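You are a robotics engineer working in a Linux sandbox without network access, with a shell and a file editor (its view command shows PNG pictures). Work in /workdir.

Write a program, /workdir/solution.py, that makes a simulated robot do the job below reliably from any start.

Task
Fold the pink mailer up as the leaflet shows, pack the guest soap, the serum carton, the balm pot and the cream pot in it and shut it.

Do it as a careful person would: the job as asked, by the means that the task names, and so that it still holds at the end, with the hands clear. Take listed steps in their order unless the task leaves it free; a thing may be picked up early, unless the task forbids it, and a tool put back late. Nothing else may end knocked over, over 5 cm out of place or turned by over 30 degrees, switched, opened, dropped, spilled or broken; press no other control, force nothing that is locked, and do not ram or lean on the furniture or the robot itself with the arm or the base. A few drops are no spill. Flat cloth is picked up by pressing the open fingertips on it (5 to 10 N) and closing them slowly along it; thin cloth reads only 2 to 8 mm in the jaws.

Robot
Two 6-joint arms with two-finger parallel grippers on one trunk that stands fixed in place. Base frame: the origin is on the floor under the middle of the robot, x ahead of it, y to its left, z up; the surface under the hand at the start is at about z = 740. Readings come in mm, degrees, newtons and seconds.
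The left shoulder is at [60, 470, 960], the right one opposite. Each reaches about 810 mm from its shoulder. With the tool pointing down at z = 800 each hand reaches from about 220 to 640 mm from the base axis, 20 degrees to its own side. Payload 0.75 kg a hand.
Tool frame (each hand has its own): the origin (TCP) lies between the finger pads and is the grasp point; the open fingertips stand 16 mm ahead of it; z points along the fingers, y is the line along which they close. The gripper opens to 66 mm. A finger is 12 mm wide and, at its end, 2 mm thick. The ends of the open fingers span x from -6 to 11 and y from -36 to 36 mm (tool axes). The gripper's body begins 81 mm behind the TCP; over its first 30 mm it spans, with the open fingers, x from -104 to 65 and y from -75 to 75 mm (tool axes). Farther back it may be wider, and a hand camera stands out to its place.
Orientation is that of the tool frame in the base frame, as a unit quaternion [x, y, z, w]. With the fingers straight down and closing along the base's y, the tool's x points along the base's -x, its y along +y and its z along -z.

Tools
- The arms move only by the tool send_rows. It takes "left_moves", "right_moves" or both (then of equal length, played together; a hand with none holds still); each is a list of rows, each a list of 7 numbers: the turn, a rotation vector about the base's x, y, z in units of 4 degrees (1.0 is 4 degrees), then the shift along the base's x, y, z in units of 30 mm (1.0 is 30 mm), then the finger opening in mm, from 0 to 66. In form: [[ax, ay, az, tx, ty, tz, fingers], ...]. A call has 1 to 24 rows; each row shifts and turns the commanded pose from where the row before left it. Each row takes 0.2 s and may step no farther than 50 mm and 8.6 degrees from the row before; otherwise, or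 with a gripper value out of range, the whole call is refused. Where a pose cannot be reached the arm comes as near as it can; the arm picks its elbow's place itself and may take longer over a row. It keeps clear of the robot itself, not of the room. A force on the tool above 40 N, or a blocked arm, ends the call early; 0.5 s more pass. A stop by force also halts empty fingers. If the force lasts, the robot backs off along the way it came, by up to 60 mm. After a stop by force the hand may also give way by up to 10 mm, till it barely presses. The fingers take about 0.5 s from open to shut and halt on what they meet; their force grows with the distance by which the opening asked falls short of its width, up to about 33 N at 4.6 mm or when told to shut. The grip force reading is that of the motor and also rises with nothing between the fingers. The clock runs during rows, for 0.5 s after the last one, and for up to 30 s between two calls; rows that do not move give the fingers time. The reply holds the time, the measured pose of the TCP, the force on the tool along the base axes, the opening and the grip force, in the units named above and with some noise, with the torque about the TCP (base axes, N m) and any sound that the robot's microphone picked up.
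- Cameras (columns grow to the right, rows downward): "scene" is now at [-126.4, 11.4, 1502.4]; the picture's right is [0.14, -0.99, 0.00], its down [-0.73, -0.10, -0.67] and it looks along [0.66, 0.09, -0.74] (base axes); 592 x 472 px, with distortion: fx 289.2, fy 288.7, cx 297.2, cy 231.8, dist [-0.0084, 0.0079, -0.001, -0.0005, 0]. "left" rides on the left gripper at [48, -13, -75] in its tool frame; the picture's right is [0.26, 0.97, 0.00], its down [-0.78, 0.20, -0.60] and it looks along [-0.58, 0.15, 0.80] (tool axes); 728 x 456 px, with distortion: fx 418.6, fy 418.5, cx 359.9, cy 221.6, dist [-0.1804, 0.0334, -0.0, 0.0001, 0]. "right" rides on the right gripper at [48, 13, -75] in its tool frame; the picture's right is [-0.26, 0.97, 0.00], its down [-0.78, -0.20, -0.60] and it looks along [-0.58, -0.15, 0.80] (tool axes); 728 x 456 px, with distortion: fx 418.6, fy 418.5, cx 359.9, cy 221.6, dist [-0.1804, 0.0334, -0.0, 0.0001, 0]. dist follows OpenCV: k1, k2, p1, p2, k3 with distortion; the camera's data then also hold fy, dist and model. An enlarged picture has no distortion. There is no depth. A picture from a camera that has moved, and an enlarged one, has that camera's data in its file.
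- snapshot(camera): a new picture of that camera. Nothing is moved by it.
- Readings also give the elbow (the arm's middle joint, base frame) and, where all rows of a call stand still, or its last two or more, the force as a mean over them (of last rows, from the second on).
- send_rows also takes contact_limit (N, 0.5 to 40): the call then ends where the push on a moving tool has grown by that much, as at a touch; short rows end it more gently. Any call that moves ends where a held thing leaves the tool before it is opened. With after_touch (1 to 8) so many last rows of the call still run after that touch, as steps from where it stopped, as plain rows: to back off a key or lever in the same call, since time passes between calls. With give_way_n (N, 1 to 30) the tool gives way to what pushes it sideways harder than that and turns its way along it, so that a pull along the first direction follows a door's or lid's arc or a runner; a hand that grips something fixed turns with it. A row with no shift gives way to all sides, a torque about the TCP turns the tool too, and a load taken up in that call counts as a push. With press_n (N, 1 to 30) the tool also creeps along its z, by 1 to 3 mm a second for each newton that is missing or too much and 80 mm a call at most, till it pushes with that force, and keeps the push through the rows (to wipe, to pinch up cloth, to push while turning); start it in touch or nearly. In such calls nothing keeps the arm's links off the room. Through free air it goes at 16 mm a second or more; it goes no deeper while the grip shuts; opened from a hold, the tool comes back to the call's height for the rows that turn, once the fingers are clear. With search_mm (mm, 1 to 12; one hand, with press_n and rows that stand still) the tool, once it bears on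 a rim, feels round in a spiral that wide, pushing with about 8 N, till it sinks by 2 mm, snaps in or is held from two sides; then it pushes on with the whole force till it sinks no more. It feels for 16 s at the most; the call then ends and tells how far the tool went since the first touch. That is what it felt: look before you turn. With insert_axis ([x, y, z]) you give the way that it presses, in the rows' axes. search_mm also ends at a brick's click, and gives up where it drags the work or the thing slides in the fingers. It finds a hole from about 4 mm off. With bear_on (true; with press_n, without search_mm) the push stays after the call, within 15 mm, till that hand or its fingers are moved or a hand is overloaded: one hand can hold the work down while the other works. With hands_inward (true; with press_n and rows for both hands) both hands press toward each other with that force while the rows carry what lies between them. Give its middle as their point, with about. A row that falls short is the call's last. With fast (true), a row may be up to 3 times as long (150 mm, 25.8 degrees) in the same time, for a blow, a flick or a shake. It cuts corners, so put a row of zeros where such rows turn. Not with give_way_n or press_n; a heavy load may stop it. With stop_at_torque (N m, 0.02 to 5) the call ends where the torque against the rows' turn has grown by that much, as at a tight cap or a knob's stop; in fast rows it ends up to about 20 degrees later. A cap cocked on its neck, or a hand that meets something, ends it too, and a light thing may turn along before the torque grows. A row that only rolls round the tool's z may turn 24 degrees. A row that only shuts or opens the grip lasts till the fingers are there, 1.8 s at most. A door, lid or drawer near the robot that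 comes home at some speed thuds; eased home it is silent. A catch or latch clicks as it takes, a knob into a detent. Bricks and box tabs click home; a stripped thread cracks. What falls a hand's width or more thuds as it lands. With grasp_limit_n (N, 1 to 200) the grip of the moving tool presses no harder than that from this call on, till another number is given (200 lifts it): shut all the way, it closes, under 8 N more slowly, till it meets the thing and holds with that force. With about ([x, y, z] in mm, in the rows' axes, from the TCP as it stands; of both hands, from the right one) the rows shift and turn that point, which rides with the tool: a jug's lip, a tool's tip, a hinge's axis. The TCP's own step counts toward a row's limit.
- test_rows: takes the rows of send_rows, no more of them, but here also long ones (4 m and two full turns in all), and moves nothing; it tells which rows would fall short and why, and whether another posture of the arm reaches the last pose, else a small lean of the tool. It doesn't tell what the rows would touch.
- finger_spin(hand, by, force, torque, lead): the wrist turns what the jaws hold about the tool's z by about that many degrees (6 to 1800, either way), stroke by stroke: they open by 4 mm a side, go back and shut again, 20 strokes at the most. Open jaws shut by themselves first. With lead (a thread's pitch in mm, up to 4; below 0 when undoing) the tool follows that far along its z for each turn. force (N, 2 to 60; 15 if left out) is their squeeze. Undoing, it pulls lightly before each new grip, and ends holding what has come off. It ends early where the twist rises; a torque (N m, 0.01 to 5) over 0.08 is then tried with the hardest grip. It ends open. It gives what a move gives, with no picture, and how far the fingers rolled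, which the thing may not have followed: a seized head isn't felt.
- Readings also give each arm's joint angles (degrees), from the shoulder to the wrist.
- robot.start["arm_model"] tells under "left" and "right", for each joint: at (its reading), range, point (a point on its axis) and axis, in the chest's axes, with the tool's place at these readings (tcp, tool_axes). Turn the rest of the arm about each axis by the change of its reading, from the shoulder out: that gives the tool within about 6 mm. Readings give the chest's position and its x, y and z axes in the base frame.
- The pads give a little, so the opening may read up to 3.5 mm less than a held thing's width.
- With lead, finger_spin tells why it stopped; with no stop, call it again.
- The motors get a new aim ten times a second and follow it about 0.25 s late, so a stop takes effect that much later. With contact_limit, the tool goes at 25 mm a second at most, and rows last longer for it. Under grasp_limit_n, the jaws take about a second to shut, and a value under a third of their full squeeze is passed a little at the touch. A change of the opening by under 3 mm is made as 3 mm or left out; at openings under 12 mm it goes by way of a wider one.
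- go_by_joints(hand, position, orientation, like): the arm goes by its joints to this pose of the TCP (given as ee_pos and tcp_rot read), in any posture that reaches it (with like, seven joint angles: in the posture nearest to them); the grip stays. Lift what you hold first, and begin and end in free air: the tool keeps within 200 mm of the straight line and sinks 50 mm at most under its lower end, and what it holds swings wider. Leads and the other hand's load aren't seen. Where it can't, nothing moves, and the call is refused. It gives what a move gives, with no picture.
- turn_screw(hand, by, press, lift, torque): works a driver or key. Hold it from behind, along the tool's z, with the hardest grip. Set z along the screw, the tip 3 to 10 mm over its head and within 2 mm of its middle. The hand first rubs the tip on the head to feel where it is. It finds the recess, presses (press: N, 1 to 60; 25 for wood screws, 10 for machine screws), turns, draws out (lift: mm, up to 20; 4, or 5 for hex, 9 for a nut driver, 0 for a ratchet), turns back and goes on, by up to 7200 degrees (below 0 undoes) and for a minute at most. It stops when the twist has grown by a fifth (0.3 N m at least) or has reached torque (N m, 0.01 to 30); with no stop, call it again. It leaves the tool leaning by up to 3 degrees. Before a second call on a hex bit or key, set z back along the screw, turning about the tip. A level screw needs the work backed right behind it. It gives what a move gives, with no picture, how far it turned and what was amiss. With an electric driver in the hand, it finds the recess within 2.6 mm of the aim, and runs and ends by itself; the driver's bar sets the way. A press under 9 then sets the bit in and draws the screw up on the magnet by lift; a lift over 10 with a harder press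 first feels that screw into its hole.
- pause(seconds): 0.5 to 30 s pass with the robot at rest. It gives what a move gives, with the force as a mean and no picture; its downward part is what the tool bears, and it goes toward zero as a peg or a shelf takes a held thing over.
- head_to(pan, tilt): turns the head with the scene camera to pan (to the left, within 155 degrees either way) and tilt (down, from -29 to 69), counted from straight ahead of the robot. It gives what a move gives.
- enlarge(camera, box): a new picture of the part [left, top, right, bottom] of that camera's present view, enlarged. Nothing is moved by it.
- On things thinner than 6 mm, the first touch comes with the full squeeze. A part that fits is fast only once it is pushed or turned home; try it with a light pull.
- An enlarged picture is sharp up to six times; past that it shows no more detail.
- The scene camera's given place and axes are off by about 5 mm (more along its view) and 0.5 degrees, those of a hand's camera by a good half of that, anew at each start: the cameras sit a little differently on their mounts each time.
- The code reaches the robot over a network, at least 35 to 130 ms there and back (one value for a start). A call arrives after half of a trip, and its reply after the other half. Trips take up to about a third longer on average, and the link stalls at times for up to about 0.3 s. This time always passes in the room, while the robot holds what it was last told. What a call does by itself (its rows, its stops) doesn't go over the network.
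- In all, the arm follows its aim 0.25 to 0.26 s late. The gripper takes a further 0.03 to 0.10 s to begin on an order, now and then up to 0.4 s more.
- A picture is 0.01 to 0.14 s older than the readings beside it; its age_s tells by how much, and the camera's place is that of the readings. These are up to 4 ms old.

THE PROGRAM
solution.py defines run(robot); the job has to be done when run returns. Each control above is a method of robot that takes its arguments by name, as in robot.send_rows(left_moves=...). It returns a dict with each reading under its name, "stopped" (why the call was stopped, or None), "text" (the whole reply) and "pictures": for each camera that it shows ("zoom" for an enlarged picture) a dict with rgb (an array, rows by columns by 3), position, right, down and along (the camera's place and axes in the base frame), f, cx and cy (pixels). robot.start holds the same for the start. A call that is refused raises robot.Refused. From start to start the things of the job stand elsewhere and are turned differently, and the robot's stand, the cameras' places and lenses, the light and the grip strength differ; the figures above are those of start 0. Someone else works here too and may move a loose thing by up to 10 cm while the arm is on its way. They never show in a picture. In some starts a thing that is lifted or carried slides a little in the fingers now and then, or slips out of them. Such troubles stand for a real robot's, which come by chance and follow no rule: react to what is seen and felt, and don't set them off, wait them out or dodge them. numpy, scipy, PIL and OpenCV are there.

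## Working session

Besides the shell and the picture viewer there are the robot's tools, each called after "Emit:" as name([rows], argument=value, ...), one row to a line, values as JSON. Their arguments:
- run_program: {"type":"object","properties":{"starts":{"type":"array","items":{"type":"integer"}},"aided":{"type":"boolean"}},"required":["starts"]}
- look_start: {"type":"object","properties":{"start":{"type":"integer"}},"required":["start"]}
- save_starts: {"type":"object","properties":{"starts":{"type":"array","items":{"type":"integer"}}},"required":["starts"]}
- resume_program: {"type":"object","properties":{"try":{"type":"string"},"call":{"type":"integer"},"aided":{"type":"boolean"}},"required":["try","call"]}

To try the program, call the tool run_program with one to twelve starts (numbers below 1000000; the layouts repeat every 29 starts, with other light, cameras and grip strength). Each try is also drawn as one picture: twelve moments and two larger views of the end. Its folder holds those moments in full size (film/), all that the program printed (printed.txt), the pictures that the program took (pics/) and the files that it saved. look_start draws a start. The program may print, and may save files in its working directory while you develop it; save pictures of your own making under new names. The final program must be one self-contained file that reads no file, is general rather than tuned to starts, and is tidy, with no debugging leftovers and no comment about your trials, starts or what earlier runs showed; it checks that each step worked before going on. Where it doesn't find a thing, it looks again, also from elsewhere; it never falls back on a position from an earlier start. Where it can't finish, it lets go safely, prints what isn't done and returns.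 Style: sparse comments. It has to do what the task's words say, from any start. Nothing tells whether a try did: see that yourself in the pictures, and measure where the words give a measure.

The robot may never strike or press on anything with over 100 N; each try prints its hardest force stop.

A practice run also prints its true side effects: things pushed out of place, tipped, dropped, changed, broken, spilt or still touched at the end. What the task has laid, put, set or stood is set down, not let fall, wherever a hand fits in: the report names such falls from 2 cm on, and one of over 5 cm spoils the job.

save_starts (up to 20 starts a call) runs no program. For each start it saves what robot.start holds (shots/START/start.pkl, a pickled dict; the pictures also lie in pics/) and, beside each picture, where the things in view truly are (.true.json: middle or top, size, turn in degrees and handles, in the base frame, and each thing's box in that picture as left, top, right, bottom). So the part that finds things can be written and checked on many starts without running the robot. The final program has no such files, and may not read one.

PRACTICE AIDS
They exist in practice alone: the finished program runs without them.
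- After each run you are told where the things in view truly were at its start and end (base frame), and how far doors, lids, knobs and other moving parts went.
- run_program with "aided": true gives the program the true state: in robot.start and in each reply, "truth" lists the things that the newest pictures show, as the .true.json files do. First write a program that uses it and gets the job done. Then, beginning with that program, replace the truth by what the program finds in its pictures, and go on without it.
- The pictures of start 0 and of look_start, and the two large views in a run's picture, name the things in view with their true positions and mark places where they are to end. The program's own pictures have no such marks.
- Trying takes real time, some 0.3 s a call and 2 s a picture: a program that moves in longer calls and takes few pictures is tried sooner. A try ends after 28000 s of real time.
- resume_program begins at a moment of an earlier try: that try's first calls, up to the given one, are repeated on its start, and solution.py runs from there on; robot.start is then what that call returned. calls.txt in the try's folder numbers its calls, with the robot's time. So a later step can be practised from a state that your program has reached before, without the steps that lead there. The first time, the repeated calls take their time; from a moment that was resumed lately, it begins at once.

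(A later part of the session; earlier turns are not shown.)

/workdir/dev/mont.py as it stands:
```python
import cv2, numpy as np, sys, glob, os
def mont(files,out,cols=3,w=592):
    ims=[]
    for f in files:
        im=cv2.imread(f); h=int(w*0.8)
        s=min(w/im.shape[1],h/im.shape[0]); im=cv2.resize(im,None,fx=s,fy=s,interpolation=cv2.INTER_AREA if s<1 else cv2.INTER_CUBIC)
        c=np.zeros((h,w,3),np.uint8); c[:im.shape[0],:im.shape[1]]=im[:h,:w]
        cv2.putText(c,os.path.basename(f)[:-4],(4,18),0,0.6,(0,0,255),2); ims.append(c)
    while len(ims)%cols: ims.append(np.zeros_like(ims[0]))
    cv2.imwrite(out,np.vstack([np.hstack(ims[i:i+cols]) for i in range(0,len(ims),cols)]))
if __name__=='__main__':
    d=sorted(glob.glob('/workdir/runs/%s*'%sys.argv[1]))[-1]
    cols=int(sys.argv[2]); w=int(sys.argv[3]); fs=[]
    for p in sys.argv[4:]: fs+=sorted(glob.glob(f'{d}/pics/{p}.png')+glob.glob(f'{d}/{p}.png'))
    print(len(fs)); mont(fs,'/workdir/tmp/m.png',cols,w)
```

```bash
cd /workdir/dev; cat a_geo.py b_motion.py c_model.py
```

```text
import numpy as np
import cv2
from scipy.optimize import least_squares
from scipy.spatial.transform import Rotation

TABLE = 740.0
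SIDE = {'left': 1, 'right': -1}
DOWN = np.array([[-1., 0, 0], [0, 1, 0], [0, 0, -1]])
UP = np.array([0., 0, 1])


class Failed(Exception):
    pass


def vec(*v):
    return np.array(v, float)


def unit(v):
    return np.asarray(v, float) / np.linalg.norm(v)


def sind(a):
    return np.sin(np.radians(a))


def cosd(a):
    return np.cos(np.radians(a))


def atand(y, x):
    return np.degrees(np.arctan2(y, x))


def wrap(a, period=360):
    return (a + period / 2) % period - period / 2


def rv(v):
    return cv2.Rodrigues(np.radians(np.asarray(v, float)))[0]


def logr(R):
    return np.degrees(Rotation.from_matrix(R).as_rotvec())


def rx(a):
    c, s = cosd(a), sind(a)
    return np.array([[1, 0, 0], [0, c, -s], [0, s, c]])


def ry(a):
    c, s = cosd(a), sind(a)
    return np.array([[c, 0, s], [0, 1, 0], [-s, 0, c]])


def rz(a):
    c, s = cosd(a), sind(a)
    return np.array([[c, -s, 0], [s, c, 0], [0, 0, 1]])


def aim(z, y):
    """Tool axes with the fingers along z, closing as nearly along y as they can."""
    z = unit(z)
    y = unit(np.asarray(y, float) - z * np.dot(y, z))
    return np.stack([np.cross(y, z), y, z], 1)


# ---------------------------------------------------------------- kinematics

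LIMITS = np.array([[-175, 175], [-104, 70], [2, 178], [-175, 175], [-105, 126], [-175, 175]], float)
UPPER, FORE, HAND, CRANK = 305.85, 300.0, 199.7, 11.227


def shoulder(side):
    return vec(60, 470 * SIDE[side], 960)


def chain(side, q):
    """TCP, tool axes, and a point and the direction of each joint's axis."""
    S, R1 = shoulder(side), rz(q[0])
    R2 = R1 @ ry(q[1])
    R3 = R2 @ ry(q[2])
    R4 = R3 @ rz(q[3])
    R = R4 @ ry(q[4]) @ rz(q[5])
    E = S + R2 @ vec(59.55, 0, 300)
    W = E + FORE * R3[:, 2]
    return (W + HAND * R[:, 2], R, np.array([S, S, E, W, W, W]),
            np.array([UP, R1[:, 1], R1[:, 1], R3[:, 2], R4[:, 1], R[:, 2]]))


def fk(side, q):
    return chain(side, q)[:2]


def postures(side, p, R):
    W = p - HAND * R[:, 2] - shoulder(side)
    d = np.linalg.norm(W)
    if not 60 < d < UPPER + FORE - 1:
        return []
    q1 = atand(W[1], W[0])
    lift = np.degrees(np.arccos((UPPER ** 2 + d * d - FORE ** 2) / (2 * UPPER * d)))
    q2 = atand(np.hypot(W[0], W[1]), W[2]) - lift - CRANK
    q3 = np.degrees(np.arccos((d * d - UPPER ** 2 - FORE ** 2) / (2 * UPPER * FORE))) + CRANK
    M = (rz(q1) @ ry(q2 + q3)).T @ R
    q5 = np.degrees(np.arccos(np.clip(M[2, 2], -1, 1)))
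    return [vec(q1, q2, q3, atand(s * M[1, 2], s * M[0, 2]), s * q5, atand(s * M[2, 1], -s * M[2, 0]))
            for s in (1, -1)]


def slack(q):
    return np.minimum(q - LIMITS[:, 0], LIMITS[:, 1] - q).min()


def ik(side, p, R, like=None):
    found = postures(side, p, R)
    if not found:
        return None
    if like is None:
        return found[0]
    return min((like + wrap(q - like) for q in found), key=lambda q: np.abs(q - like).sum())


def gravity(side, q):
    p, R, P, A = chain(side, q)
    S, E, W = P[0], P[2], P[3]
    centres = np.array([S + .68 * (E - S), E + .35 * (W - E), E + .83 * (W - E), W + 45 * R[:, 2],
                        p + R @ vec(-22, 0, -105)])
    carried = np.triu(np.ones((6, 6)))[:, 1:] * vec(.83, .30, .37, .12, .59)
    arm = carried @ centres - carried.sum(1)[:, None] * P
    return 9.81e-3 * (A[:, 1] * arm[:, 0] - A[:, 0] * arm[:, 1])


# ---------------------------------------------------------------- motion

STIFFNESS = vec(1.3, 4.6, 3.96, 1.2, 1.7, 1e3)
PLAY = vec(.29, 0, 0, .08, .09, .3)
PLAY_PER_LOAD = vec(.13, .105, .145, .35, .25, 0)
SAG = vec(0, -.18, -.18, -.7, -.45, 0)


class Pose:
    """A true pose of the TCP, the finger opening and the force that the tool is to exert."""

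    def __init__(self, p, R, gap=0.0, force=(0, 0, 0)):
        self.p, self.R, self.gap, self.force = np.array(p, float), R, gap, np.array(force, float)

    def but(self, shift=(0, 0, 0), gap=None, force=None):
        return Pose(self.p + shift, self.R, self.gap if gap is None else gap,
                    self.force if force is None else force)

    def toward(self, other, t):
        return Pose(self.p + t * (other.p - self.p), rv(t * logr(other.R @ self.R.T)) @ self.R,
                    self.gap + t * (other.gap - self.gap), self.force + t * (other.force - self.force))


class Arm:
    """Turns true poses into rows, allowing for the joints' offsets, sag, play and give."""

    def __init__(self, side, reply):
        self.side = side
        self.offset, self.mount = np.zeros(6), np.zeros(6)
        self.read(reply)
        self.resync()

    def read(self, reply):
        s = self.side
        self.read_pose = (vec(*reply[s + '_ee_pos']), Rotation.from_quat(reply[s + '_tcp_rot']).as_matrix())
        q = np.delete(reply[s + '_joint angles'], 2) * vec(-SIDE[s], 1, 1, -SIDE[s], 1, -SIDE[s])
        fine = ik(s, *self.read_pose, like=q)
        self.q = fine if fine is not None and np.abs(fine - q).max() < 1 else q
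        self.gap = reply[s + '_finger_gap']
        self.felt = vec(*reply[s + '_ft_force'])

    def resync(self, command=None):
        self.command = command or self.read_pose
        self.goal = Pose(*self.pose(), gap=float(np.clip(self.gap, 0, 66)))
        self.want, self.target = self.q.copy(), self.q.copy()
        self.way, self.bias = np.zeros(6), np.zeros(6)

    def pose(self):
        return fk(self.side, self.q + self.offset)

    def miss(self):
        return self.pose()[0] - self.goal.p

    def row(self, goal):
        q = ik(self.side, goal.p, goal.R, like=self.target + self.offset)
        if q is None or slack(q - self.offset) < 0:
            raise Failed('the %s arm cannot reach %s' % (self.side, goal.p.round()))
        _, _, P, A = chain(self.side, q)
        moved, self.target = q - self.offset - self.target, q - self.offset
        weight, push = gravity(self.side, q), np.cross(A, goal.p - P) @ goal.force / 1000
        want = self.target + push / STIFFNESS
        strained = want - self.want - moved
        self.way = np.clip(self.way + np.where(np.abs(moved) > .05, moved, moved + strained) / .04, -1, 1)
        self.want = want
        play = PLAY + PLAY_PER_LOAD * np.abs(weight - push)
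        p, R = fk(self.side, want + self.bias + SAG * weight + play * self.way)
        shift, turn = p - self.command[0], logr(R @ self.command[1].T)
        part = min(1, 49 / (np.linalg.norm(shift) + 1e-9), 8.5 / (np.linalg.norm(turn) + 1e-9))
        self.command = (self.command[0] + part * shift, rv(part * turn) @ self.command[1])
        self.goal = goal
        return [*(part * turn / 4), *(part * shift / 30), float(np.clip(goal.gap, 0, 66))]

    def learn(self, gain=.3):
        """The robot's commanded pose drifts; a rest in free air shows where to."""
        (p, R), (p0, R0) = self.read_pose, fk(self.side, self.target + self.bias)
        self.command = (self.command[0] + gain * (p - p0), rv(gain * logr(R @ R0.T)) @ self.command[1])

    def trim(self):
        short = self.target - self.q
        self.bias += short * np.where(short * self.way > 0, .9, .4)
        self.want = self.want - short * (np.abs(short) > .06)


class Body:
    def __init__(self, robot):
        self.robot = robot
        self.reply = robot.start
        self.arms = {s: Arm(s, robot.start) for s in SIDE}

    def call(self, name, **args):
        reply = getattr(self.robot, name)(**args)
        if 'left_ee_pos' in reply:
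            self.reply = reply
            for arm in self.arms.values():
                arm.read(reply)
        return reply

    def look(self, camera, box=None):
        if box is None:
            return self.call('snapshot', camera=camera)['pictures'][camera]
        return self.call('enlarge', camera=camera, box=[int(b) for b in box])['pictures']['zoom']

    def play(self, tracks, **options):
        """Sends dense poses, one to a row."""
        count = max(len(t) for t in tracks.values())
        for first in range(0, count, 24):
            rows = {s + '_moves': [self.arms[s].row(t[min(i, len(t) - 1)])
                                   for i in range(first, min(count, first + 24))] for s, t in tracks.items()}
            reply = self.call('send_rows', **rows, **options)
            if reply['stopped'] or 'out of reach' in reply['text']:
                for s in tracks:
                    self.arms[s].resync()
                raise Failed(reply['stopped'] or [l for l in reply['text'].split('\n') if 'out of reach' in l][0])

    def go(self, paths, step=25, turn=6, rest=0, **options):
        """Straight lines through the poses; the hands keep time with each other."""
        paths = {s: [self.arms[s].goal] + (p if isinstance(p, list) else [p]) for s, p in paths.items()}
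        tracks = {s: [] for s in paths}
        for i in range(1, max(len(p) for p in paths.values())):
            legs = {s: (p[min(i - 1, len(p) - 1)], p[min(i, len(p) - 1)]) for s, p in paths.items()}
            n = max(max(1, np.linalg.norm(b.p - a.p) / step, np.linalg.norm(logr(b.R @ a.R.T)) / turn,
                        np.linalg.norm(b.force - a.force) / 5) for a, b in legs.values())
            n = int(np.ceil(n - 1e-6))
            for s, (a, b) in legs.items():
                tracks[s] += [a.toward(b, (k + 1) / n) for k in range(n)]
        self.play({s: t + t[-1:] * rest for s, t in tracks.items()}, **options)

    def swing(self, goals):
        """Joint by joint through free air."""
        ends = {s: (self.arms[s].target + self.arms[s].offset, ik(s, g.p, g.R)) for s, g in goals.items()}
        if any(b is None for a, b in ends.values()):
            raise Failed('a place is out of reach')
        n = 1
        while True:
            tracks = {s: [Pose(*fk(s, a + (b - a) * k / n), goals[s].gap) for k in range(n + 1)]
                      for s, (a, b) in ends.items()}
            if all(np.linalg.norm(v.p - u.p) < 36 and np.linalg.norm(logr(v.R @ u.R.T)) < 7.5
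                   for t in tracks.values() for u, v in zip(t, t[1:])):
                break
            n += 1 + n // 8
        for s in goals:
            self.arms[s].bias[:] = 0
        self.play({s: t[1:] + t[-1:] for s, t in tracks.items()})
        for s in goals:
            self.arms[s].learn()

    def settle(self, *sides, within=1.1, tries=3):
        """Trims out what the hands still miss in free air."""
        for _ in range(tries):
            off = [self.arms[s] for s in sides if np.linalg.norm(self.arms[s].miss()) > within]
            if not off:
                break
            for arm in off:
                arm.trim()
            self.play({arm.side: [arm.goal] * 2 for arm in off})

    def home(self, side, pose):
        """Goes there by an absolute command, so that the commanded pose is known from now on."""
        self.call('go_by_joints', hand=side, position=pose.p.tolist(),
                  orientation=Rotation.from_matrix(pose.R).as_quat().tolist())
        self.arms[side].resync((pose.p, pose.R))


# ---------------------------------------------------------------- the mailer
# Its frame: origin under the middle of the base, x along it to the right, y to the back.

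CARD = 2.8


def mirrored(half):
    return half + [(-x, y) for x, y in half[::-1]]


def panels():
    """name: (parent, a point of the crease, the way out from it, outline), all in the flat blank."""
    ear = [(90, 60.1), (138.8, 60.1), (142.5, 63.8), (142.5, 96.6), (117.7, 110.5), (90, 112.2)]
    found = {
        'base': (None, (0, 0), (0, 1), mirrored([(93.3, -56.5), (93.3, 56.5)])),
        'front': ('base', (0, -56.5), (0, -1),
                  mirrored([(90, -56.5), (90, -114.3), (11, -114.3), (9.5, -108.8), (5.5, -104.8), (.1, -103.3)])),
        'back': ('base', (0, 56.5), (0, 1), mirrored([(90, 56.5), (90, 114.7)])),
        'lid': ('back', (0, 114.7), (0, 1), mirrored([(82.3, 114.7), (82.3, 223.9)])),
        'tuck': ('lid', (0, 223.9), (0, 1),
                 mirrored([(77.4, 223.9), (77.4, 254), (75.7, 262.3), (70.6, 269.7), (64, 274), (55.5, 275.8)]))}
    for side, k in SIDE.items():
        for name, parent, crease, outline in (
                ('front ear', 'front', 90, [(x, -y) for x, y in ear]),
                ('back ear', 'back', 90, ear),
                ('outer', 'base', 93.3, [(93.3, -57.8), (151.4, -57.8), (151.4, 57.8), (93.3, 57.8)]),
                ('top', side + ' outer', 151.4, [(151.4, -53.9), (158.2, -53.6), (158.2, 53.6), (151.4, 53.9)]),
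                ('inner', side + ' top', 158.2, [(158.2, -53.6), (214.4, -50.6), (214.4, 50.6), (158.2, 53.6)]),
                ('wing', 'lid', 82.3, [(82.3, 117.8), (90.2, 119), (98.5, 122.9), (107, 129.5), (115, 138.4),
                                       (123, 149.7), (131, 163.5), (131, 200.1), (82.3, 217.2)])):
            found[side + ' ' + name] = (parent, (-k * crease, 0), (-k, 0), [(-k * x, y) for x, y in outline])
    return found


PANELS = panels()


def fold(angles):
    """For each panel, the turn and shift that take it from the flat blank to its place."""
    frames = {}
    for name, (parent, crease, out, _) in PANELS.items():
        if parent is None:
            frames[name] = (np.eye(3), np.zeros(3))
            continue
        R0, t0 = frames[parent]
        R, c = rv(angles.get(name, 0) * vec(out[1], -out[0], 0)), vec(*crease, CARD / 2)
        frames[name] = (R0 @ R, t0 + R0 @ (c - R @ c))
    return frames


def frame(place):
    return rz(place[2]), vec(place[0], place[1], TABLE)


def tool(lean, camera):
    """Tool axes. lean: degrees by which the hand leans toward x and y; camera: bearing of the camera's side."""
    z = -rv(vec(-lean[1], lean[0], 0)) @ UP
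    return aim(z, np.cross(z, vec(cosd(camera), sind(camera), 0)))


def tip_pose(place, p, R, gap=0.0, finger=0, force=(0, 0, 0)):
    """The pose that puts a fingertip (-1, 1: by the tool's y; 0: between them) at p of the mailer's frame."""
    M, origin = frame(place)
    return Pose(origin + M @ (vec(*p) - R @ vec(0, finger * (gap / 2 + .5), 16.5)), M @ R, gap, M @ vec(*force))
```

```bash
cd /workdir/dev; cat m_job.py z_dev.py e19.py; cat mk.sh r.sh
```

```text
# ---------------------------------------------------------------- the job

OTHER = {'left': 'right', 'right': 'left'}
WORK = vec(385, -110, -120)
SQUARE = vec(360, -135, -90)
CREASE = 280.0
FINGERS = np.array([(u * (5.5 + .325 * d), v * np.interp(d, (0, 16, 36, 51, 66), (2, 7.5, 17, 23, 26)), -d)
                    for d in range(0, 67, 2) for u in (-1, 1) for v in (-1, 1)])


def natural(side, P):
    """Tool axes for a fingertip at P: upright, or leaning back as far as the reach needs."""
    back = unit((shoulder(side) - P)[:2])
    for lean in range(0, 41, 2):
        R = tool(lean * back, atand(back[1], back[0]))
        if np.linalg.norm(P - (HAND + 16.5) * R[:, 2] - shoulder(side)) < 565:
            return R


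def steps(first, last, step):
    return np.linspace(first, last, int(abs(last - first) / step) + 2)[1:]


def kept(angle):
    """The bend that a crease keeps from a fold to this angle."""
    return .58 * (angle - 13)


class Job:
    def __init__(self, body, place):
        self.body, self.place = body, np.array(place, float)
        self.angles = {name: 0.0 for name in PANELS}

    def tip(self, p, R, gap=0.0, finger=0, force=(0, 0, 0)):
        return tip_pose(self.place, p, R, gap, finger, force)

    def goal(self, side):
        return self.body.arms[side].goal

    def rise(self, *sides, by=60, gap=None):
        """Takes the load off and lifts the hands straight up."""
        free = {s: self.goal(s).but(force=(0, 0, 0)) for s in sides}
        self.body.go({s: [g, g.but((0, 0, by), gap)] for s, g in free.items()})

    def travel(self, poses, height=110):
        """Takes the hands up, across and to straight above the poses."""
        def raised(p):
            return p.but(max(0, TABLE + height - p.p[2]) * UP, force=0 * UP)
        low = {s: raised(self.goal(s)) for s in poses if self.goal(s).p[2] < TABLE + height - 5}
        if low:
            self.body.go(low)
        self.body.swing({s: raised(p) for s, p in poses.items()})

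    def bear(self, poses, force):
        """Brings shut fingertips down on the card and presses with them; tells how much higher they found it."""
        self.travel(poses)
        self.body.go({s: p.but((0, 0, 8)) for s, p in poses.items()}, rest=1)
        self.body.settle(*poses, within=2)
        self.body.go({s: [p, p.but(force=-14 * UP)] for s, p in poses.items()}, step=3, rest=1)
        found = {s: self.body.arms[s].miss()[2] * UP for s in poses}
        self.body.go({s: [p.but(found[s], force=-f * UP) for f in (14, force)] for s, p in poses.items()}, rest=1)
        return found

    def grip_poses(self, grips, place):
        M, origin = frame(place)
        poses = {}
        for side, (x, y, *axes) in grips.items():
            P = origin + M @ vec(x, y, CARD)
            R = M @ axes[0] if axes else natural(side, P)
            if R is None or P[0] < 262:
                return None
            poses[side] = Pose(P - 16.5 * R[:, 2], R)
        return poses

    def slide(self, grips, target, force=20):
        count = int(max(np.linalg.norm((target - self.place)[:2]) / 10, abs(target - self.place)[2] / 3, 3))
        stages = [self.grip_poses(grips, p) for p in np.linspace(self.place, target, count + 1)]
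        found = self.bear(stages[0], force)
        paths = {}
        for s in grips:
            track = [step[s].but(found[s]) for step in stages]
            paths[s] = [b.but(force=.4 * force * unit(b.p - a.p) - force * UP) for a, b in zip(track, track[1:])]
            paths[s] += [paths[s][-1], track[-1].but(force=-force * UP)]
        self.body.go(paths)
        self.rise(*grips, by=80)
        self.place = target.copy()

    def arrange(self, target, within):
        """Slides the flat blank to where both hands can work on it."""
        both = {'left': (-130, -15), 'right': (125, 20)}
        for _ in range(5):
            off = target - self.place
            if np.hypot(off[0], off[1]) < within and abs(off[2]) < within / 3:
                return
            shift = vec(off[0], off[1] - 10, 0)
            part = next((t for t in np.linspace(0, 1, 6) if self.grip_poses(both, self.place + t * shift)), 1)
            if part > 0:
                self.slide({'right': (45, 25)}, self.place + min(1, part + .2) * shift)
            else:
                self.slide(both, target)
            self.locate()
        raise Failed('the blank does not slide into place')

    def on(self, panel, x, y, off=0.0, **angles):
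        """A point of a panel, off its middle plane toward the inside, and the panel's axes."""
        R, t = fold({**self.angles, **{k.replace('_', ' '): v for k, v in angles.items()}})[panel]
        return R @ vec(x, y, CARD / 2 + off) + t, R

    def hold(self, side, x, y, lean, camera):
        self.bear({side: self.tip((x, y, CARD), tool(lean, camera))}, 21)

    def brace(self, side, force):
        """The holding hand's pose, pushing back against a force of the other hand."""
        held = self.goal(side)
        return held.but(force=held.force[2] * UP - .6 * force * vec(1, 1, 0))

    def lifter(self, panel, along, camera, lean=(0, 0), skew=0.0):
        """A maker of poses for the open finger that works from outside on a wall, by angle and distance from its crease."""
        out = vec(*PANELS[panel][2], 0)
        axis = np.abs(np.cross(UP, out))
        hinge = vec(*PANELS[panel][1], CARD / 2) + along * axis

        def at(angle, r, tilt, push=0, lift=0, down=0, deep=0, gap=62, finger=1):
            R = rv(tilt * np.cross(UP, out)) @ tool(lean, camera)
            way, inward = cosd(angle) * out + sind(angle) * UP, cosd(angle) * UP - sind(angle) * out
            return self.tip(hinge + r * way - CARD / 2 * inward + deep * R[:, 2], R, gap,
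                            finger * np.sign(R[:, 1] @ out), lift * inward - push * unit(way + skew * axis) - down * UP)
        return at

    def flick(self, side, at, r, push, lift, angles):
        """Sets a fingertip against a flat edge and lifts it by friction, far enough for the crease to keep a bend."""
        body, other = self.body, OTHER[side]
        self.travel({side: at(0, r + 4, 4)})
        body.go({side: at(0, r + 4, 4, deep=-7)}, rest=1)
        body.settle(side)
        body.go({side: [at(0, r + 4, 4), at(0, r + 4, 4, down=2), at(0, r - 1, 4, 2, down=3)]}, step=3)
        last = at(0, r - 1, 4, push, down=3)
        body.go({side: last, other: self.brace(other, last.force)}, rest=1)
        off = body.arms[side].miss() * vec(1, 1, 0)
        self.locate('hooked')
        body.play({side: [at(a, r - 1, 4 + a / 4, push * min(1, 32 / a), min(a / 15, 1) * lift).but(off) for a in angles]})
        self.locate('carried')
        top = angles[-1]
        body.go({side: [at(top, r + 3, 4 + top / 4), at(top, r + 12, 4 + top / 4, deep=-40)],
                 other: self.brace(other, 0 * UP)})

    def sweep(self, side, arc, firm=False):
        """Follows an arc while the other hand holds against it; if firm, pushes on till the end is reached."""
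        body, other = self.body, OTHER[side]
        body.play({side: arc + arc[-1:], other: [self.brace(other, p.force) for p in arc]})
        for _ in range(3 * firm):
            last = self.goal(side)
            way = unit(last.force)
            short = -body.arms[side].miss() @ way
            if short < 1 or np.linalg.norm(last.force) > 24:
                break
            body.go({side: last.but(force=last.force + min(short, 6) * way)}, rest=1)

    def scoop(self, side, at, edge, start, top, tilt, deep, gap, step):
        """Gets the finger under a raised edge; gives the poses that take the panel on to top degrees."""
        below = min(deep, (edge * sind(start) - 1) / cosd(tilt(start)))
        before = at(start, edge + 10, tilt(start), deep=below - 3, gap=gap)
        self.travel({side: before})
        self.body.go({side: before}, rest=1)
        self.body.settle(side, within=2)

        def pose(a, load):
            lift = np.clip(load, 0, 1) * CREASE / (edge - deep / 2)
            if a + tilt(a) < 90:
                return at(a, edge, tilt(a), lift=lift, deep=min(deep, below + edge * sind(a - start) / 2), gap=gap)
            return at(a, edge - deep, tilt(a), lift=lift, gap=gap)

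        self.body.go({side: pose(start, 0)}, step=6)
        return [pose(a, (a - start) / 12) for a in steps(start, top, step)]

    def fold_front(self, top):
        at = self.lifter('front', -36, 0)
        self.sweep('left', self.scoop('left', at, 57.8, self.angles['front'], top, lambda a: 25, 18, 32, 8), True)
        rest = kept(top) - 8
        self.sweep('left', [at(a, 40, 25, lift=min(7, (a - rest) / 6), gap=32) for a in steps(top, rest, 12)])
        self.rise('left')

    def fold_back(self, top):
        """Takes the wall over by the tuck, then slides down the lid and presses on the wall itself."""
        start = self.angles['back'] + .7 * self.angles['lid']
        self.sweep('right', self.scoop('right', self.lifter('back', -10, 0, (24, 0)), 219, start, 130,
                                       lambda a: np.interp(a, (0, 40, 100, 130), (16, 30, 35, 55)), 24, 50, 6))
        self.locate('130', 220, (0, 40, 70))
        slide = []
        for r in steps(195, 48, 14):
            at = self.lifter('back', np.interp(r, (48, 195), (-45, -10)), 0, (np.interp(r, (48, 195), (8, 24)), 0))
            slide.append(at(130, r, np.interp(r, (48, 160), (22, 55)), lift=CREASE / r,
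                            gap=np.interp(r, (110, 170), (0, 50))))
        self.sweep('right', slide)
        self.locate('slid', 220, (0, 40, 70))
        self.sweep('right', [at(a, 48, 22, lift=np.interp(a, (138, 160), (6, 14)), gap=0) for a in steps(130, top, 5)], True)
        self.locate('top', 220, (0, 40, 70))
        self.sweep('right', [at(a, 48, np.interp(a, (80, 130), (38, 22)), lift=np.interp(a, (85, 140), (0, 6)),
                                gap=np.interp(a, (100, 150), (50, 0)), finger=-1)
                             for a in steps(top, 80, 8)])
        self.body.go({'right': self.goal('right').but(frame(self.place)[0] @ vec(45, 30, 15))})

    def against(self, panel, x, y, R, force, **angles):
        """The pose of the shut fingers, with their tip over x, y of a panel, that pushes on its outside."""
        P, A = self.on(panel, x, y, -CARD / 2, **angles)
        outline = np.array(PANELS[panel][3], np.float32)
        ahead = max(w for u, v, w in FINGERS @ R.T @ A if cv2.pointPolygonTest(outline, (x + u, y + v), False) >= 0)
        return self.tip(P - ahead * A[:, 2], R, force=force * A[:, 2])

    def fold_ear(self, side, wall, top):
        name, k, start = '%s %s ear' % (side, wall), SIDE[side], self.angles['%s %s ear' % (side, wall)]
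        outward = frame(self.place)[0] @ vec(-k, 0, 0)

        def pose(a, load):
            t, load = np.clip((a - 20) / 140, 0, 1), np.clip(load, 0, 1)
            if wall == 'front':
                r, y, R = 33, -96, tool((-k * 10, 10 * t - 4), 90 + k * (20 + 25 * t))
            else:
                r, y, R = 42 - 6 * t, 86, tool((-k * (42 - 4 * k - 11 * t), -6 - 20 * t), 90 + k * 32)
            give = {wall: self.angles[wall] + 5 * load * cosd(a)}
            return self.against(name, -k * (90 + r), y, R, load * 90 / r, **give, **{name: a})

        first = pose(start - 18, 0)
        away = first.but(30 * outward + 25 * UP)
        self.travel({side: away}, 90)
        self.body.go({side: [away, first]}, rest=1)
        self.sweep(side, [pose(a, (a - start) / 15) for a in steps(start - 18, top, 11)], True)
        self.locate('top', 130, (-k * 70, 0, 40))
        self.sweep(side, [pose(a, (a - 85) / 50) for a in steps(top, 72, 14)])
        self.body.go({side: self.goal(side).but(50 * outward + 30 * UP)})

    def stand(self, side, wall):
        """Pushes a wall that its ears have laid back upright again."""
        k = SIDE[side]
        outward = frame(self.place)[0] @ vec(-k, 0, 0)
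        if wall == 'front':
            panel, x, y, R, top, force = wall, 68, -98, tool((-k * 10, 6), 270 - k * 35), 95, 2
        else:
            panel, x, y, R, top, force = side + ' wing', 112, 172, tool((-k * 10, 18), 270 - k * 20), 97, 1
        arc = [self.against(panel, -k * x, y, R, force * np.clip((a - 60) / 30, 0, 1), **{wall: a})
               for a in steps(self.angles[wall] - 16, top, 7)]
        self.enter(side, arc[0])
        self.sweep(side, arc)
        self.locate('top', 130, (-k * 70, 0, 40))
        self.sweep(side, [p.but(force=0 * UP) for p in arc[-2:1:-1]])
        self.body.go({side: self.goal(side).but(70 * outward + 10 * UP)})

    def enter(self, side, pose, rise=20):
        """Comes in from the hand's own end of the box, having turned clear of the lid."""
        M, origin = frame(self.place)

        def outside(p):
            x, y, z = (p.p - origin) @ M
            return Pose(origin + M @ vec(-SIDE[side] * max(235, abs(x)), np.clip(y, -40, 90), max(z, 90)), p.R, p.gap)
        self.body.go({side: outside(self.goal(side))})
        self.body.swing({side: outside(pose)})
        self.body.go({side: [pose.but(M @ vec(-SIDE[side] * 50, 0, rise)), pose]}, rest=1)

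    def raise_side(self, side):
        name = side + ' outer'
        at = self.lifter(name, 0, 90, (0, -10))
        tip = self.on(side + ' inner', -SIDE[side] * 214.4, 0)[0]
        start = atand(tip[2] - CARD / 2, abs(tip[0]) - 93.3)
        self.sweep(side, self.scoop(side, at, 117, start, 108, lambda a: 20, 18, 50, 7))
        self.watch(side, 'pass1')
        self.sweep(side, [at(a, 104, 20, lift=np.clip((a - 55) / 25, 0, 2), gap=50) for a in steps(108, 45, 10)])
        self.body.go({side: self.goal(side).but(70 * UP)})

    def roll_side(self, side):
        """The inner finger takes the inner wall over and down, the outer one backs the outer wall."""
        k = SIDE[side]

        def pose(p, tilt, gap, force):
            R = tool((-k * tilt, -12), 90)
            return self.tip((-k * p[0], 0, p[1]), R, gap, np.sign(k * R[0, 1]), (-k * force[0], 0, force[1]))

        def rising(a, load):
            out, up = vec(cosd(22), -sind(22)), vec(sind(22), cosd(22))
            edge = vec(93.3, CARD / 2) + 120 * vec(cosd(a), sind(a))
            return pose(edge - 25 * up + 13 * out, 22, 62, np.clip(load, 0, 1) * 1.6 * vec(-sind(a), cosd(a)))

        def rolling(a, r=37):
            way, normal = vec(-sind(a), cosd(a)), vec(cosd(a), sind(a))
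            p = vec(91.3, 59.5) + 6.8 * vec(-sind(a / 2), cosd(a / 2)) + r * way + 2 * normal
            tilt = np.interp(a, (80, 140), (22, 0))
            gap = min(62, (93.5 + np.interp(a, (70, 105), (25, 0)) - p[0]) / cosd(tilt))
            return pose(p, tilt, gap if a > 70 else 62, (np.interp(a, (45, 90), (-4.5 * cosd(a), -4)), -4.5 * sind(a)))

        start = self.angles[side + ' outer'] + 6
        self.travel({side: rising(start - 14, 0)})
        self.body.go({side: rising(start - 14, 0)}, rest=1)
        self.sweep(side, [rising(a, (a - start) / 12) for a in steps(start - 14, 104, 7)])
        self.watch(side, 'up')
        for a0, a1 in ((30, 60), (60, 90), (90, 120), (120, 150), (150, 180)):
            self.sweep(side, [rolling(a) for a in steps(a0, a1, 8)])
            self.watch(side, 'roll%d' % a1)
        self.body.go({side: self.goal(side).but(gap=0)}, rest=4)
        note(self.body.reply['text'][-300:])
        self.watch(side, 'pinch')
        self.body.go({side: self.goal(side).but(gap=30, force=0 * UP)}, rest=3)
        self.rise(side, by=80)

import pickle, os, glob
np.set_printoptions(precision=2, suppress=True, linewidth=170)
_out=open('out.txt','a')
def note(*a): print(*a,file=_out,flush=True)
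_call=Body.call; CALLS=[0]; LOG=[]
def _logged(self,name,**k):
    r=_call(self,name,**k); CALLS[0]+=1
    for l in r.get('text','').split('\n'):
        if 'ound' in l or 'click' in l or 'stopped' in l: note(CALLS[0],'>>',l[:170])
    return r
Body.call=_logged
def checkpoint(body,tag,**extra):
    pickle.dump(dict(arms={s:{**{k:v for k,v in a.__dict__.items() if k!='lens'},'goal':a.goal.__dict__} for s,a in body.arms.items()},calls=CALLS[0],**extra),open(f'ck_{tag}.pkl','wb')); note('== checkpoint',tag,'call',CALLS[0])
def restore(robot,run,tag):
    d=pickle.load(open(glob.glob(f'/workdir/runs/{run}*/ck_{tag}.pkl')[0],'rb'))
    body=Body.__new__(Body); body.robot=robot; body.reply=robot.start; body.arms={}
    for s,v in d['arms'].items():
        a=Arm.__new__(Arm); a.__dict__.update(v); a.goal=Pose(**v['goal']); body.arms[s]=a
    CALLS[0]=d['calls']; return body,d
def thing(r,name):
    for t in r.get('truth') or []:
        if t['name']==name: return t
def angles(r):
    o=[f"{t['name'][12:].replace('left ','L').replace('right ','R').replace(' wall','').replace(' ','')}={t['now']:.{int(abs(t['now'])<5)}f}" for t in r.get('truth') or [] if 'now' in t and abs(t['now'])>=0.5]
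    m=thing(r,'pink mailer')
    return ' '.join(o)+(f" | {m['centre']} {m['yaw']} t{m['tilt']}" if m else '')
SC=[]
def peek(body,place,tag,radius=150,at=(0,0,30)):
    if not SC: SC.append(View(body.look('scene')))
    r=body.call('enlarge',camera='scene',box=[int(v) for v in SC[0].box(vec(place[0],place[1],TABLE)+rz(place[2])@vec(*at),radius)])
    M=rz(place[2])
    note(CALLS[0],tag,angles(r),*[f"{s[0]}: miss{(a.miss()@M).round(1)} F{(a.felt@M).round(0)} g{a.gap:.0f}" for s,a in body.arms.items() if a.pose()[0][2]<980])
    im=r['pictures']['zoom']['rgb'][:,:,::-1].copy(); os.makedirs('v',exist_ok=True); cv2.imwrite(f'v/{CALLS[0]:03d}_{tag.replace(" ","_")}.png',im)
    return r
def begin(robot):
    body=Body(robot); m=thing(robot.start,'pink mailer')
    for s in SIDE: body.home(s,PARK[s])
    place=calibrate(body,vec(m['centre'][0],m['centre'][1],m['yaw']))
    checkpoint(body,'cal',place=place); return body,place
def hpeek(body,place,side,tag,P=None,radius=25):
    a=body.arms[side]; M=rz(place[2]); O=vec(place[0],place[1],TABLE)
    if P is None: r=body.call('snapshot',camera=side); im=r['pictures'][side]['rgb']
    else:
        if not hasattr(a,'lens'): a.lens=View(body.look(side)); a.lens.rel=((a.lens.t-a.read_pose[0])@a.read_pose[1],a.read_pose[1].T@a.lens.R)
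        a.lens.t,a.lens.R=a.lens.rel
        r=body.call('enlarge',camera=side,box=[int(v) for v in a.lens.box(vec(*P),radius)]); im=r['pictures']['zoom']['rgb']
    p,R=a.pose()
    note(CALLS[0],tag,angles(r),f"P{((p+R@vec(*(P if P is not None else (0,0,16.5)))-O)@M).round(1)} miss{(a.miss()@M).round(1)} F{(a.felt@M).round(0)} g{a.gap:.1f}")
    os.makedirs('v',exist_ok=True); cv2.imwrite(f'v/{CALLS[0]:03d}_{tag.replace(" ","_")}.png',im[:,:,::-1].copy())
    return r
def short(n): return n[12:].replace('wall top','top').replace(' wall','').replace('lid wing','wing').replace(' flap','')
def true_place(r,angles=None):
    m=thing(r,'pink mailer')
    if not m: return None
    A=dict(angles or {}); T={short(t['name']):t for t in r['truth'] if 'now' in t}; A.update({n:t['now'] for n,t in T.items()})
    F=fold(A); P=[(0,0)]; Q=[m['centre'][:2]]
    for n,t in T.items():
        o=np.array(PANELS[n][3]); c=vec(*(o.min(0)+o.max(0))/2,1.4); P.append((F[n][0]@c+F[n][1])[:2]); Q.append(t['centre'][:2])
    P,Q=np.array(P),np.array(Q)
    if len(P)<4: return vec(*m['centre'][:2],m['yaw'])
    return least_squares(lambda x:(x[:2]+P@rz(x[2])[:2,:2].T-Q).ravel(),vec(*m['centre'][:2],m['yaw']),loss='cauchy',f_scale=.6).x
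def _locate(self,tag='loc',radius=190,at=(0,20,40)):
    r=peek(self.body,self.place,tag,radius,at)
    for t in r.get('truth') or []:
        if 'now' in t: self.angles[short(t['name'])]=t['now']
    p=true_place(r,self.angles)
    if p is not None: self.place=p+getattr(self,'delta',0)
    return r
Job.locate=_locate
def ck(job,tag): checkpoint(job.body,tag,place=job.place,job={k:v for k,v in job.__dict__.items() if k not in('body','scene')})
def rejob(robot,run,tag):
    body,d=restore(robot,run,tag); job=Job(body,d['place']); job.__dict__.update(d.get('job',{})); return job

def prepare(robot):
    body=Body(robot); job=Job(body,true_place(robot.start))
    for s in SIDE: body.home(s,PARK[s])
    job.locate('start'); job.arrange(WORK,25); body.swing(PARK); job.locate()
    p=calibrate(body,job.place); job.delta=p-job.place; job.place=p; note('delta',job.delta); job.arrange(WORK,7); body.swing(PARK); job.locate(); ck(job,'work'); return job
def torques(body,side):
    a=body.arms[side]; p,R,P,A=chain(side,a.q); T=np.cross(A,p-P)@a.felt/1000+A@vec(*body.reply[side+'_torque'])
    qc=ik(side,*a.command,like=a.q); w=gravity(side,a.q); push=np.cross(A,p-P)@a.goal.force/1000
    note('    tau',-T[:5].round(2),'e',(qc-a.q)[:5].round(2),'push',push[:5].round(2),'way',a.way[:5].round(0),'dq',(a.q-getattr(a,'last',a.q))[:5].round(1)); a.last=a.q.copy()

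def look(job,tag,*panels,radius=190,at=(0,20,40)):
    """truth of given panels by narrow zooms; ? marks a stale angle"""
    r=job.locate(tag,radius,at); seen={short(t['name']) for t in r['truth'] if 'now' in t}
    for n in panels:
        if n not in seen:
            o=np.array(PANELS[n][3]); c=job.on(n,*(o.min(0)+o.max(0))/2)[0]
            r2=job.body.call('enlarge',camera='scene',box=[int(v) for v in SC[0].box(frame(job.place)[1]+rz(job.place[2])@c,45)])
            for t in r2.get('truth') or []:
                if 'now' in t: job.angles[short(t['name'])]=t['now']; seen.add(short(t['name']))
    if any(n not in seen for n in panels):
        for s in SIDE:
            if job.body.arms[s].pose()[0][2]<980:
                for t in job.body.call('snapshot',camera=s).get('truth') or []:
                    if 'now' in t: job.angles[short(t['name'])]=t['now']; seen.add(short(t['name']))
    note('     ',*[f"{n}={job.angles[n]}{'' if n in seen else '?'}" for n in panels])
def _watch(self,side,tag):
    look(self,tag,side+' outer',side+' top',side+' inner',radius=110,at=(-SIDE[side]*85,0,45))
Job.watch=_watch
def run(robot):
    job=rejob(robot,'049','raised'); self=job; body=job.body; A=job.angles; side='left'; k=1; a_=body.arms[side]
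    A['left outer']=44
    def W(t):
        r=body.call('snapshot',camera='right'); os.makedirs('v',exist_ok=True); cv2.imwrite(f'v/{CALLS[0]:03d}_R{t}.png',r['pictures']['right']['rgb'][:,:,::-1].copy())
        job.watch(side,t); note('      grip',body.reply['left_grip_force'])
    def pose(p, tilt, gap, force):
        R = tool((-k * tilt, -12), 90)
        return self.tip((-k * p[0], 0, p[1]), R, gap, np.sign(k * R[0, 1]), (-k * force[0], 0, force[1]))
    def rising(a, load):
        out, up = vec(cosd(22), -sind(22)), vec(sind(22), cosd(22))
        edge = vec(93.3, CARD / 2) + 120 * vec(cosd(a), sind(a))
        return pose(edge - 25 * up + 13 * out, 22, 62, np.clip(load, 0, 1) * 1.6 * vec(-sind(a), cosd(a)))
    def rolling(a, r=35):
        way, normal = vec(-sind(a), cosd(a)), vec(cosd(a), sind(a))
        top=min(a-25,90)
        p = vec(93, 59.5) + 6.8 * vec(-sind(top), cosd(top)) + r * way + 2 * normal
        tilt = np.interp(a, (80, 140), (22, 0))
        gap = min(62, (95.5 + np.interp(a, (100, 135), (20, 0)) - p[0]) / cosd(tilt))
        return pose(p, tilt, gap, (np.interp(a, (30, 90,120), (-4, -1,-2)), np.interp(a,(30,90,130,180),(-2.5,-5,-6,-5))))
    start=50
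    self.travel({side: rising(start - 14, 0)})
    self.body.go({side: rising(start - 14, 0)}, rest=1)
    self.sweep(side, [rising(a, (a - start) / 12) for a in steps(start - 14, 104, 7)]+[rolling(a) for a in steps(40,90,8)])
    W('90'); ck(job,'r90')
    for a0, a1 in ((90, 105), (105, 120), (120, 135), (135, 150), (150,162),(162,172),(172,180)):
        self.sweep(side, [rolling(a) for a in steps(a0, a1, 8)]); W(str(a1)); ck(job,'r%d'%a1)
    body.call('send_rows',left_moves=[[0]*7]*4); W('shut')
#!/bin/bash
cd /workdir/dev; cat [a-y]_*.py z_dev.py $1 > ../solution.py; python3 -m py_compile ../solution.py
#!/bin/bash
# last run's log (mailer line trimmed) and a montage
d=$(ls -d /workdir/runs/* | tail -1); n=$(basename $d | cut -c1-3); echo $d
cut -c1-${W:-230} $d/out.txt | sed "s/\.0,/,/g; s/, 74[12]\.0\]/]/; s/\.0 t0//; s/  */ /g; s/\. / /g; ${S:-}"; grep -v '^  ' $d/printed.txt | tail -n 2 | cut -c1-250
[ -n "$1" ] && cd /workdir && python3 dev/mont.py $n "$@" 2>&1 | tail -1
```

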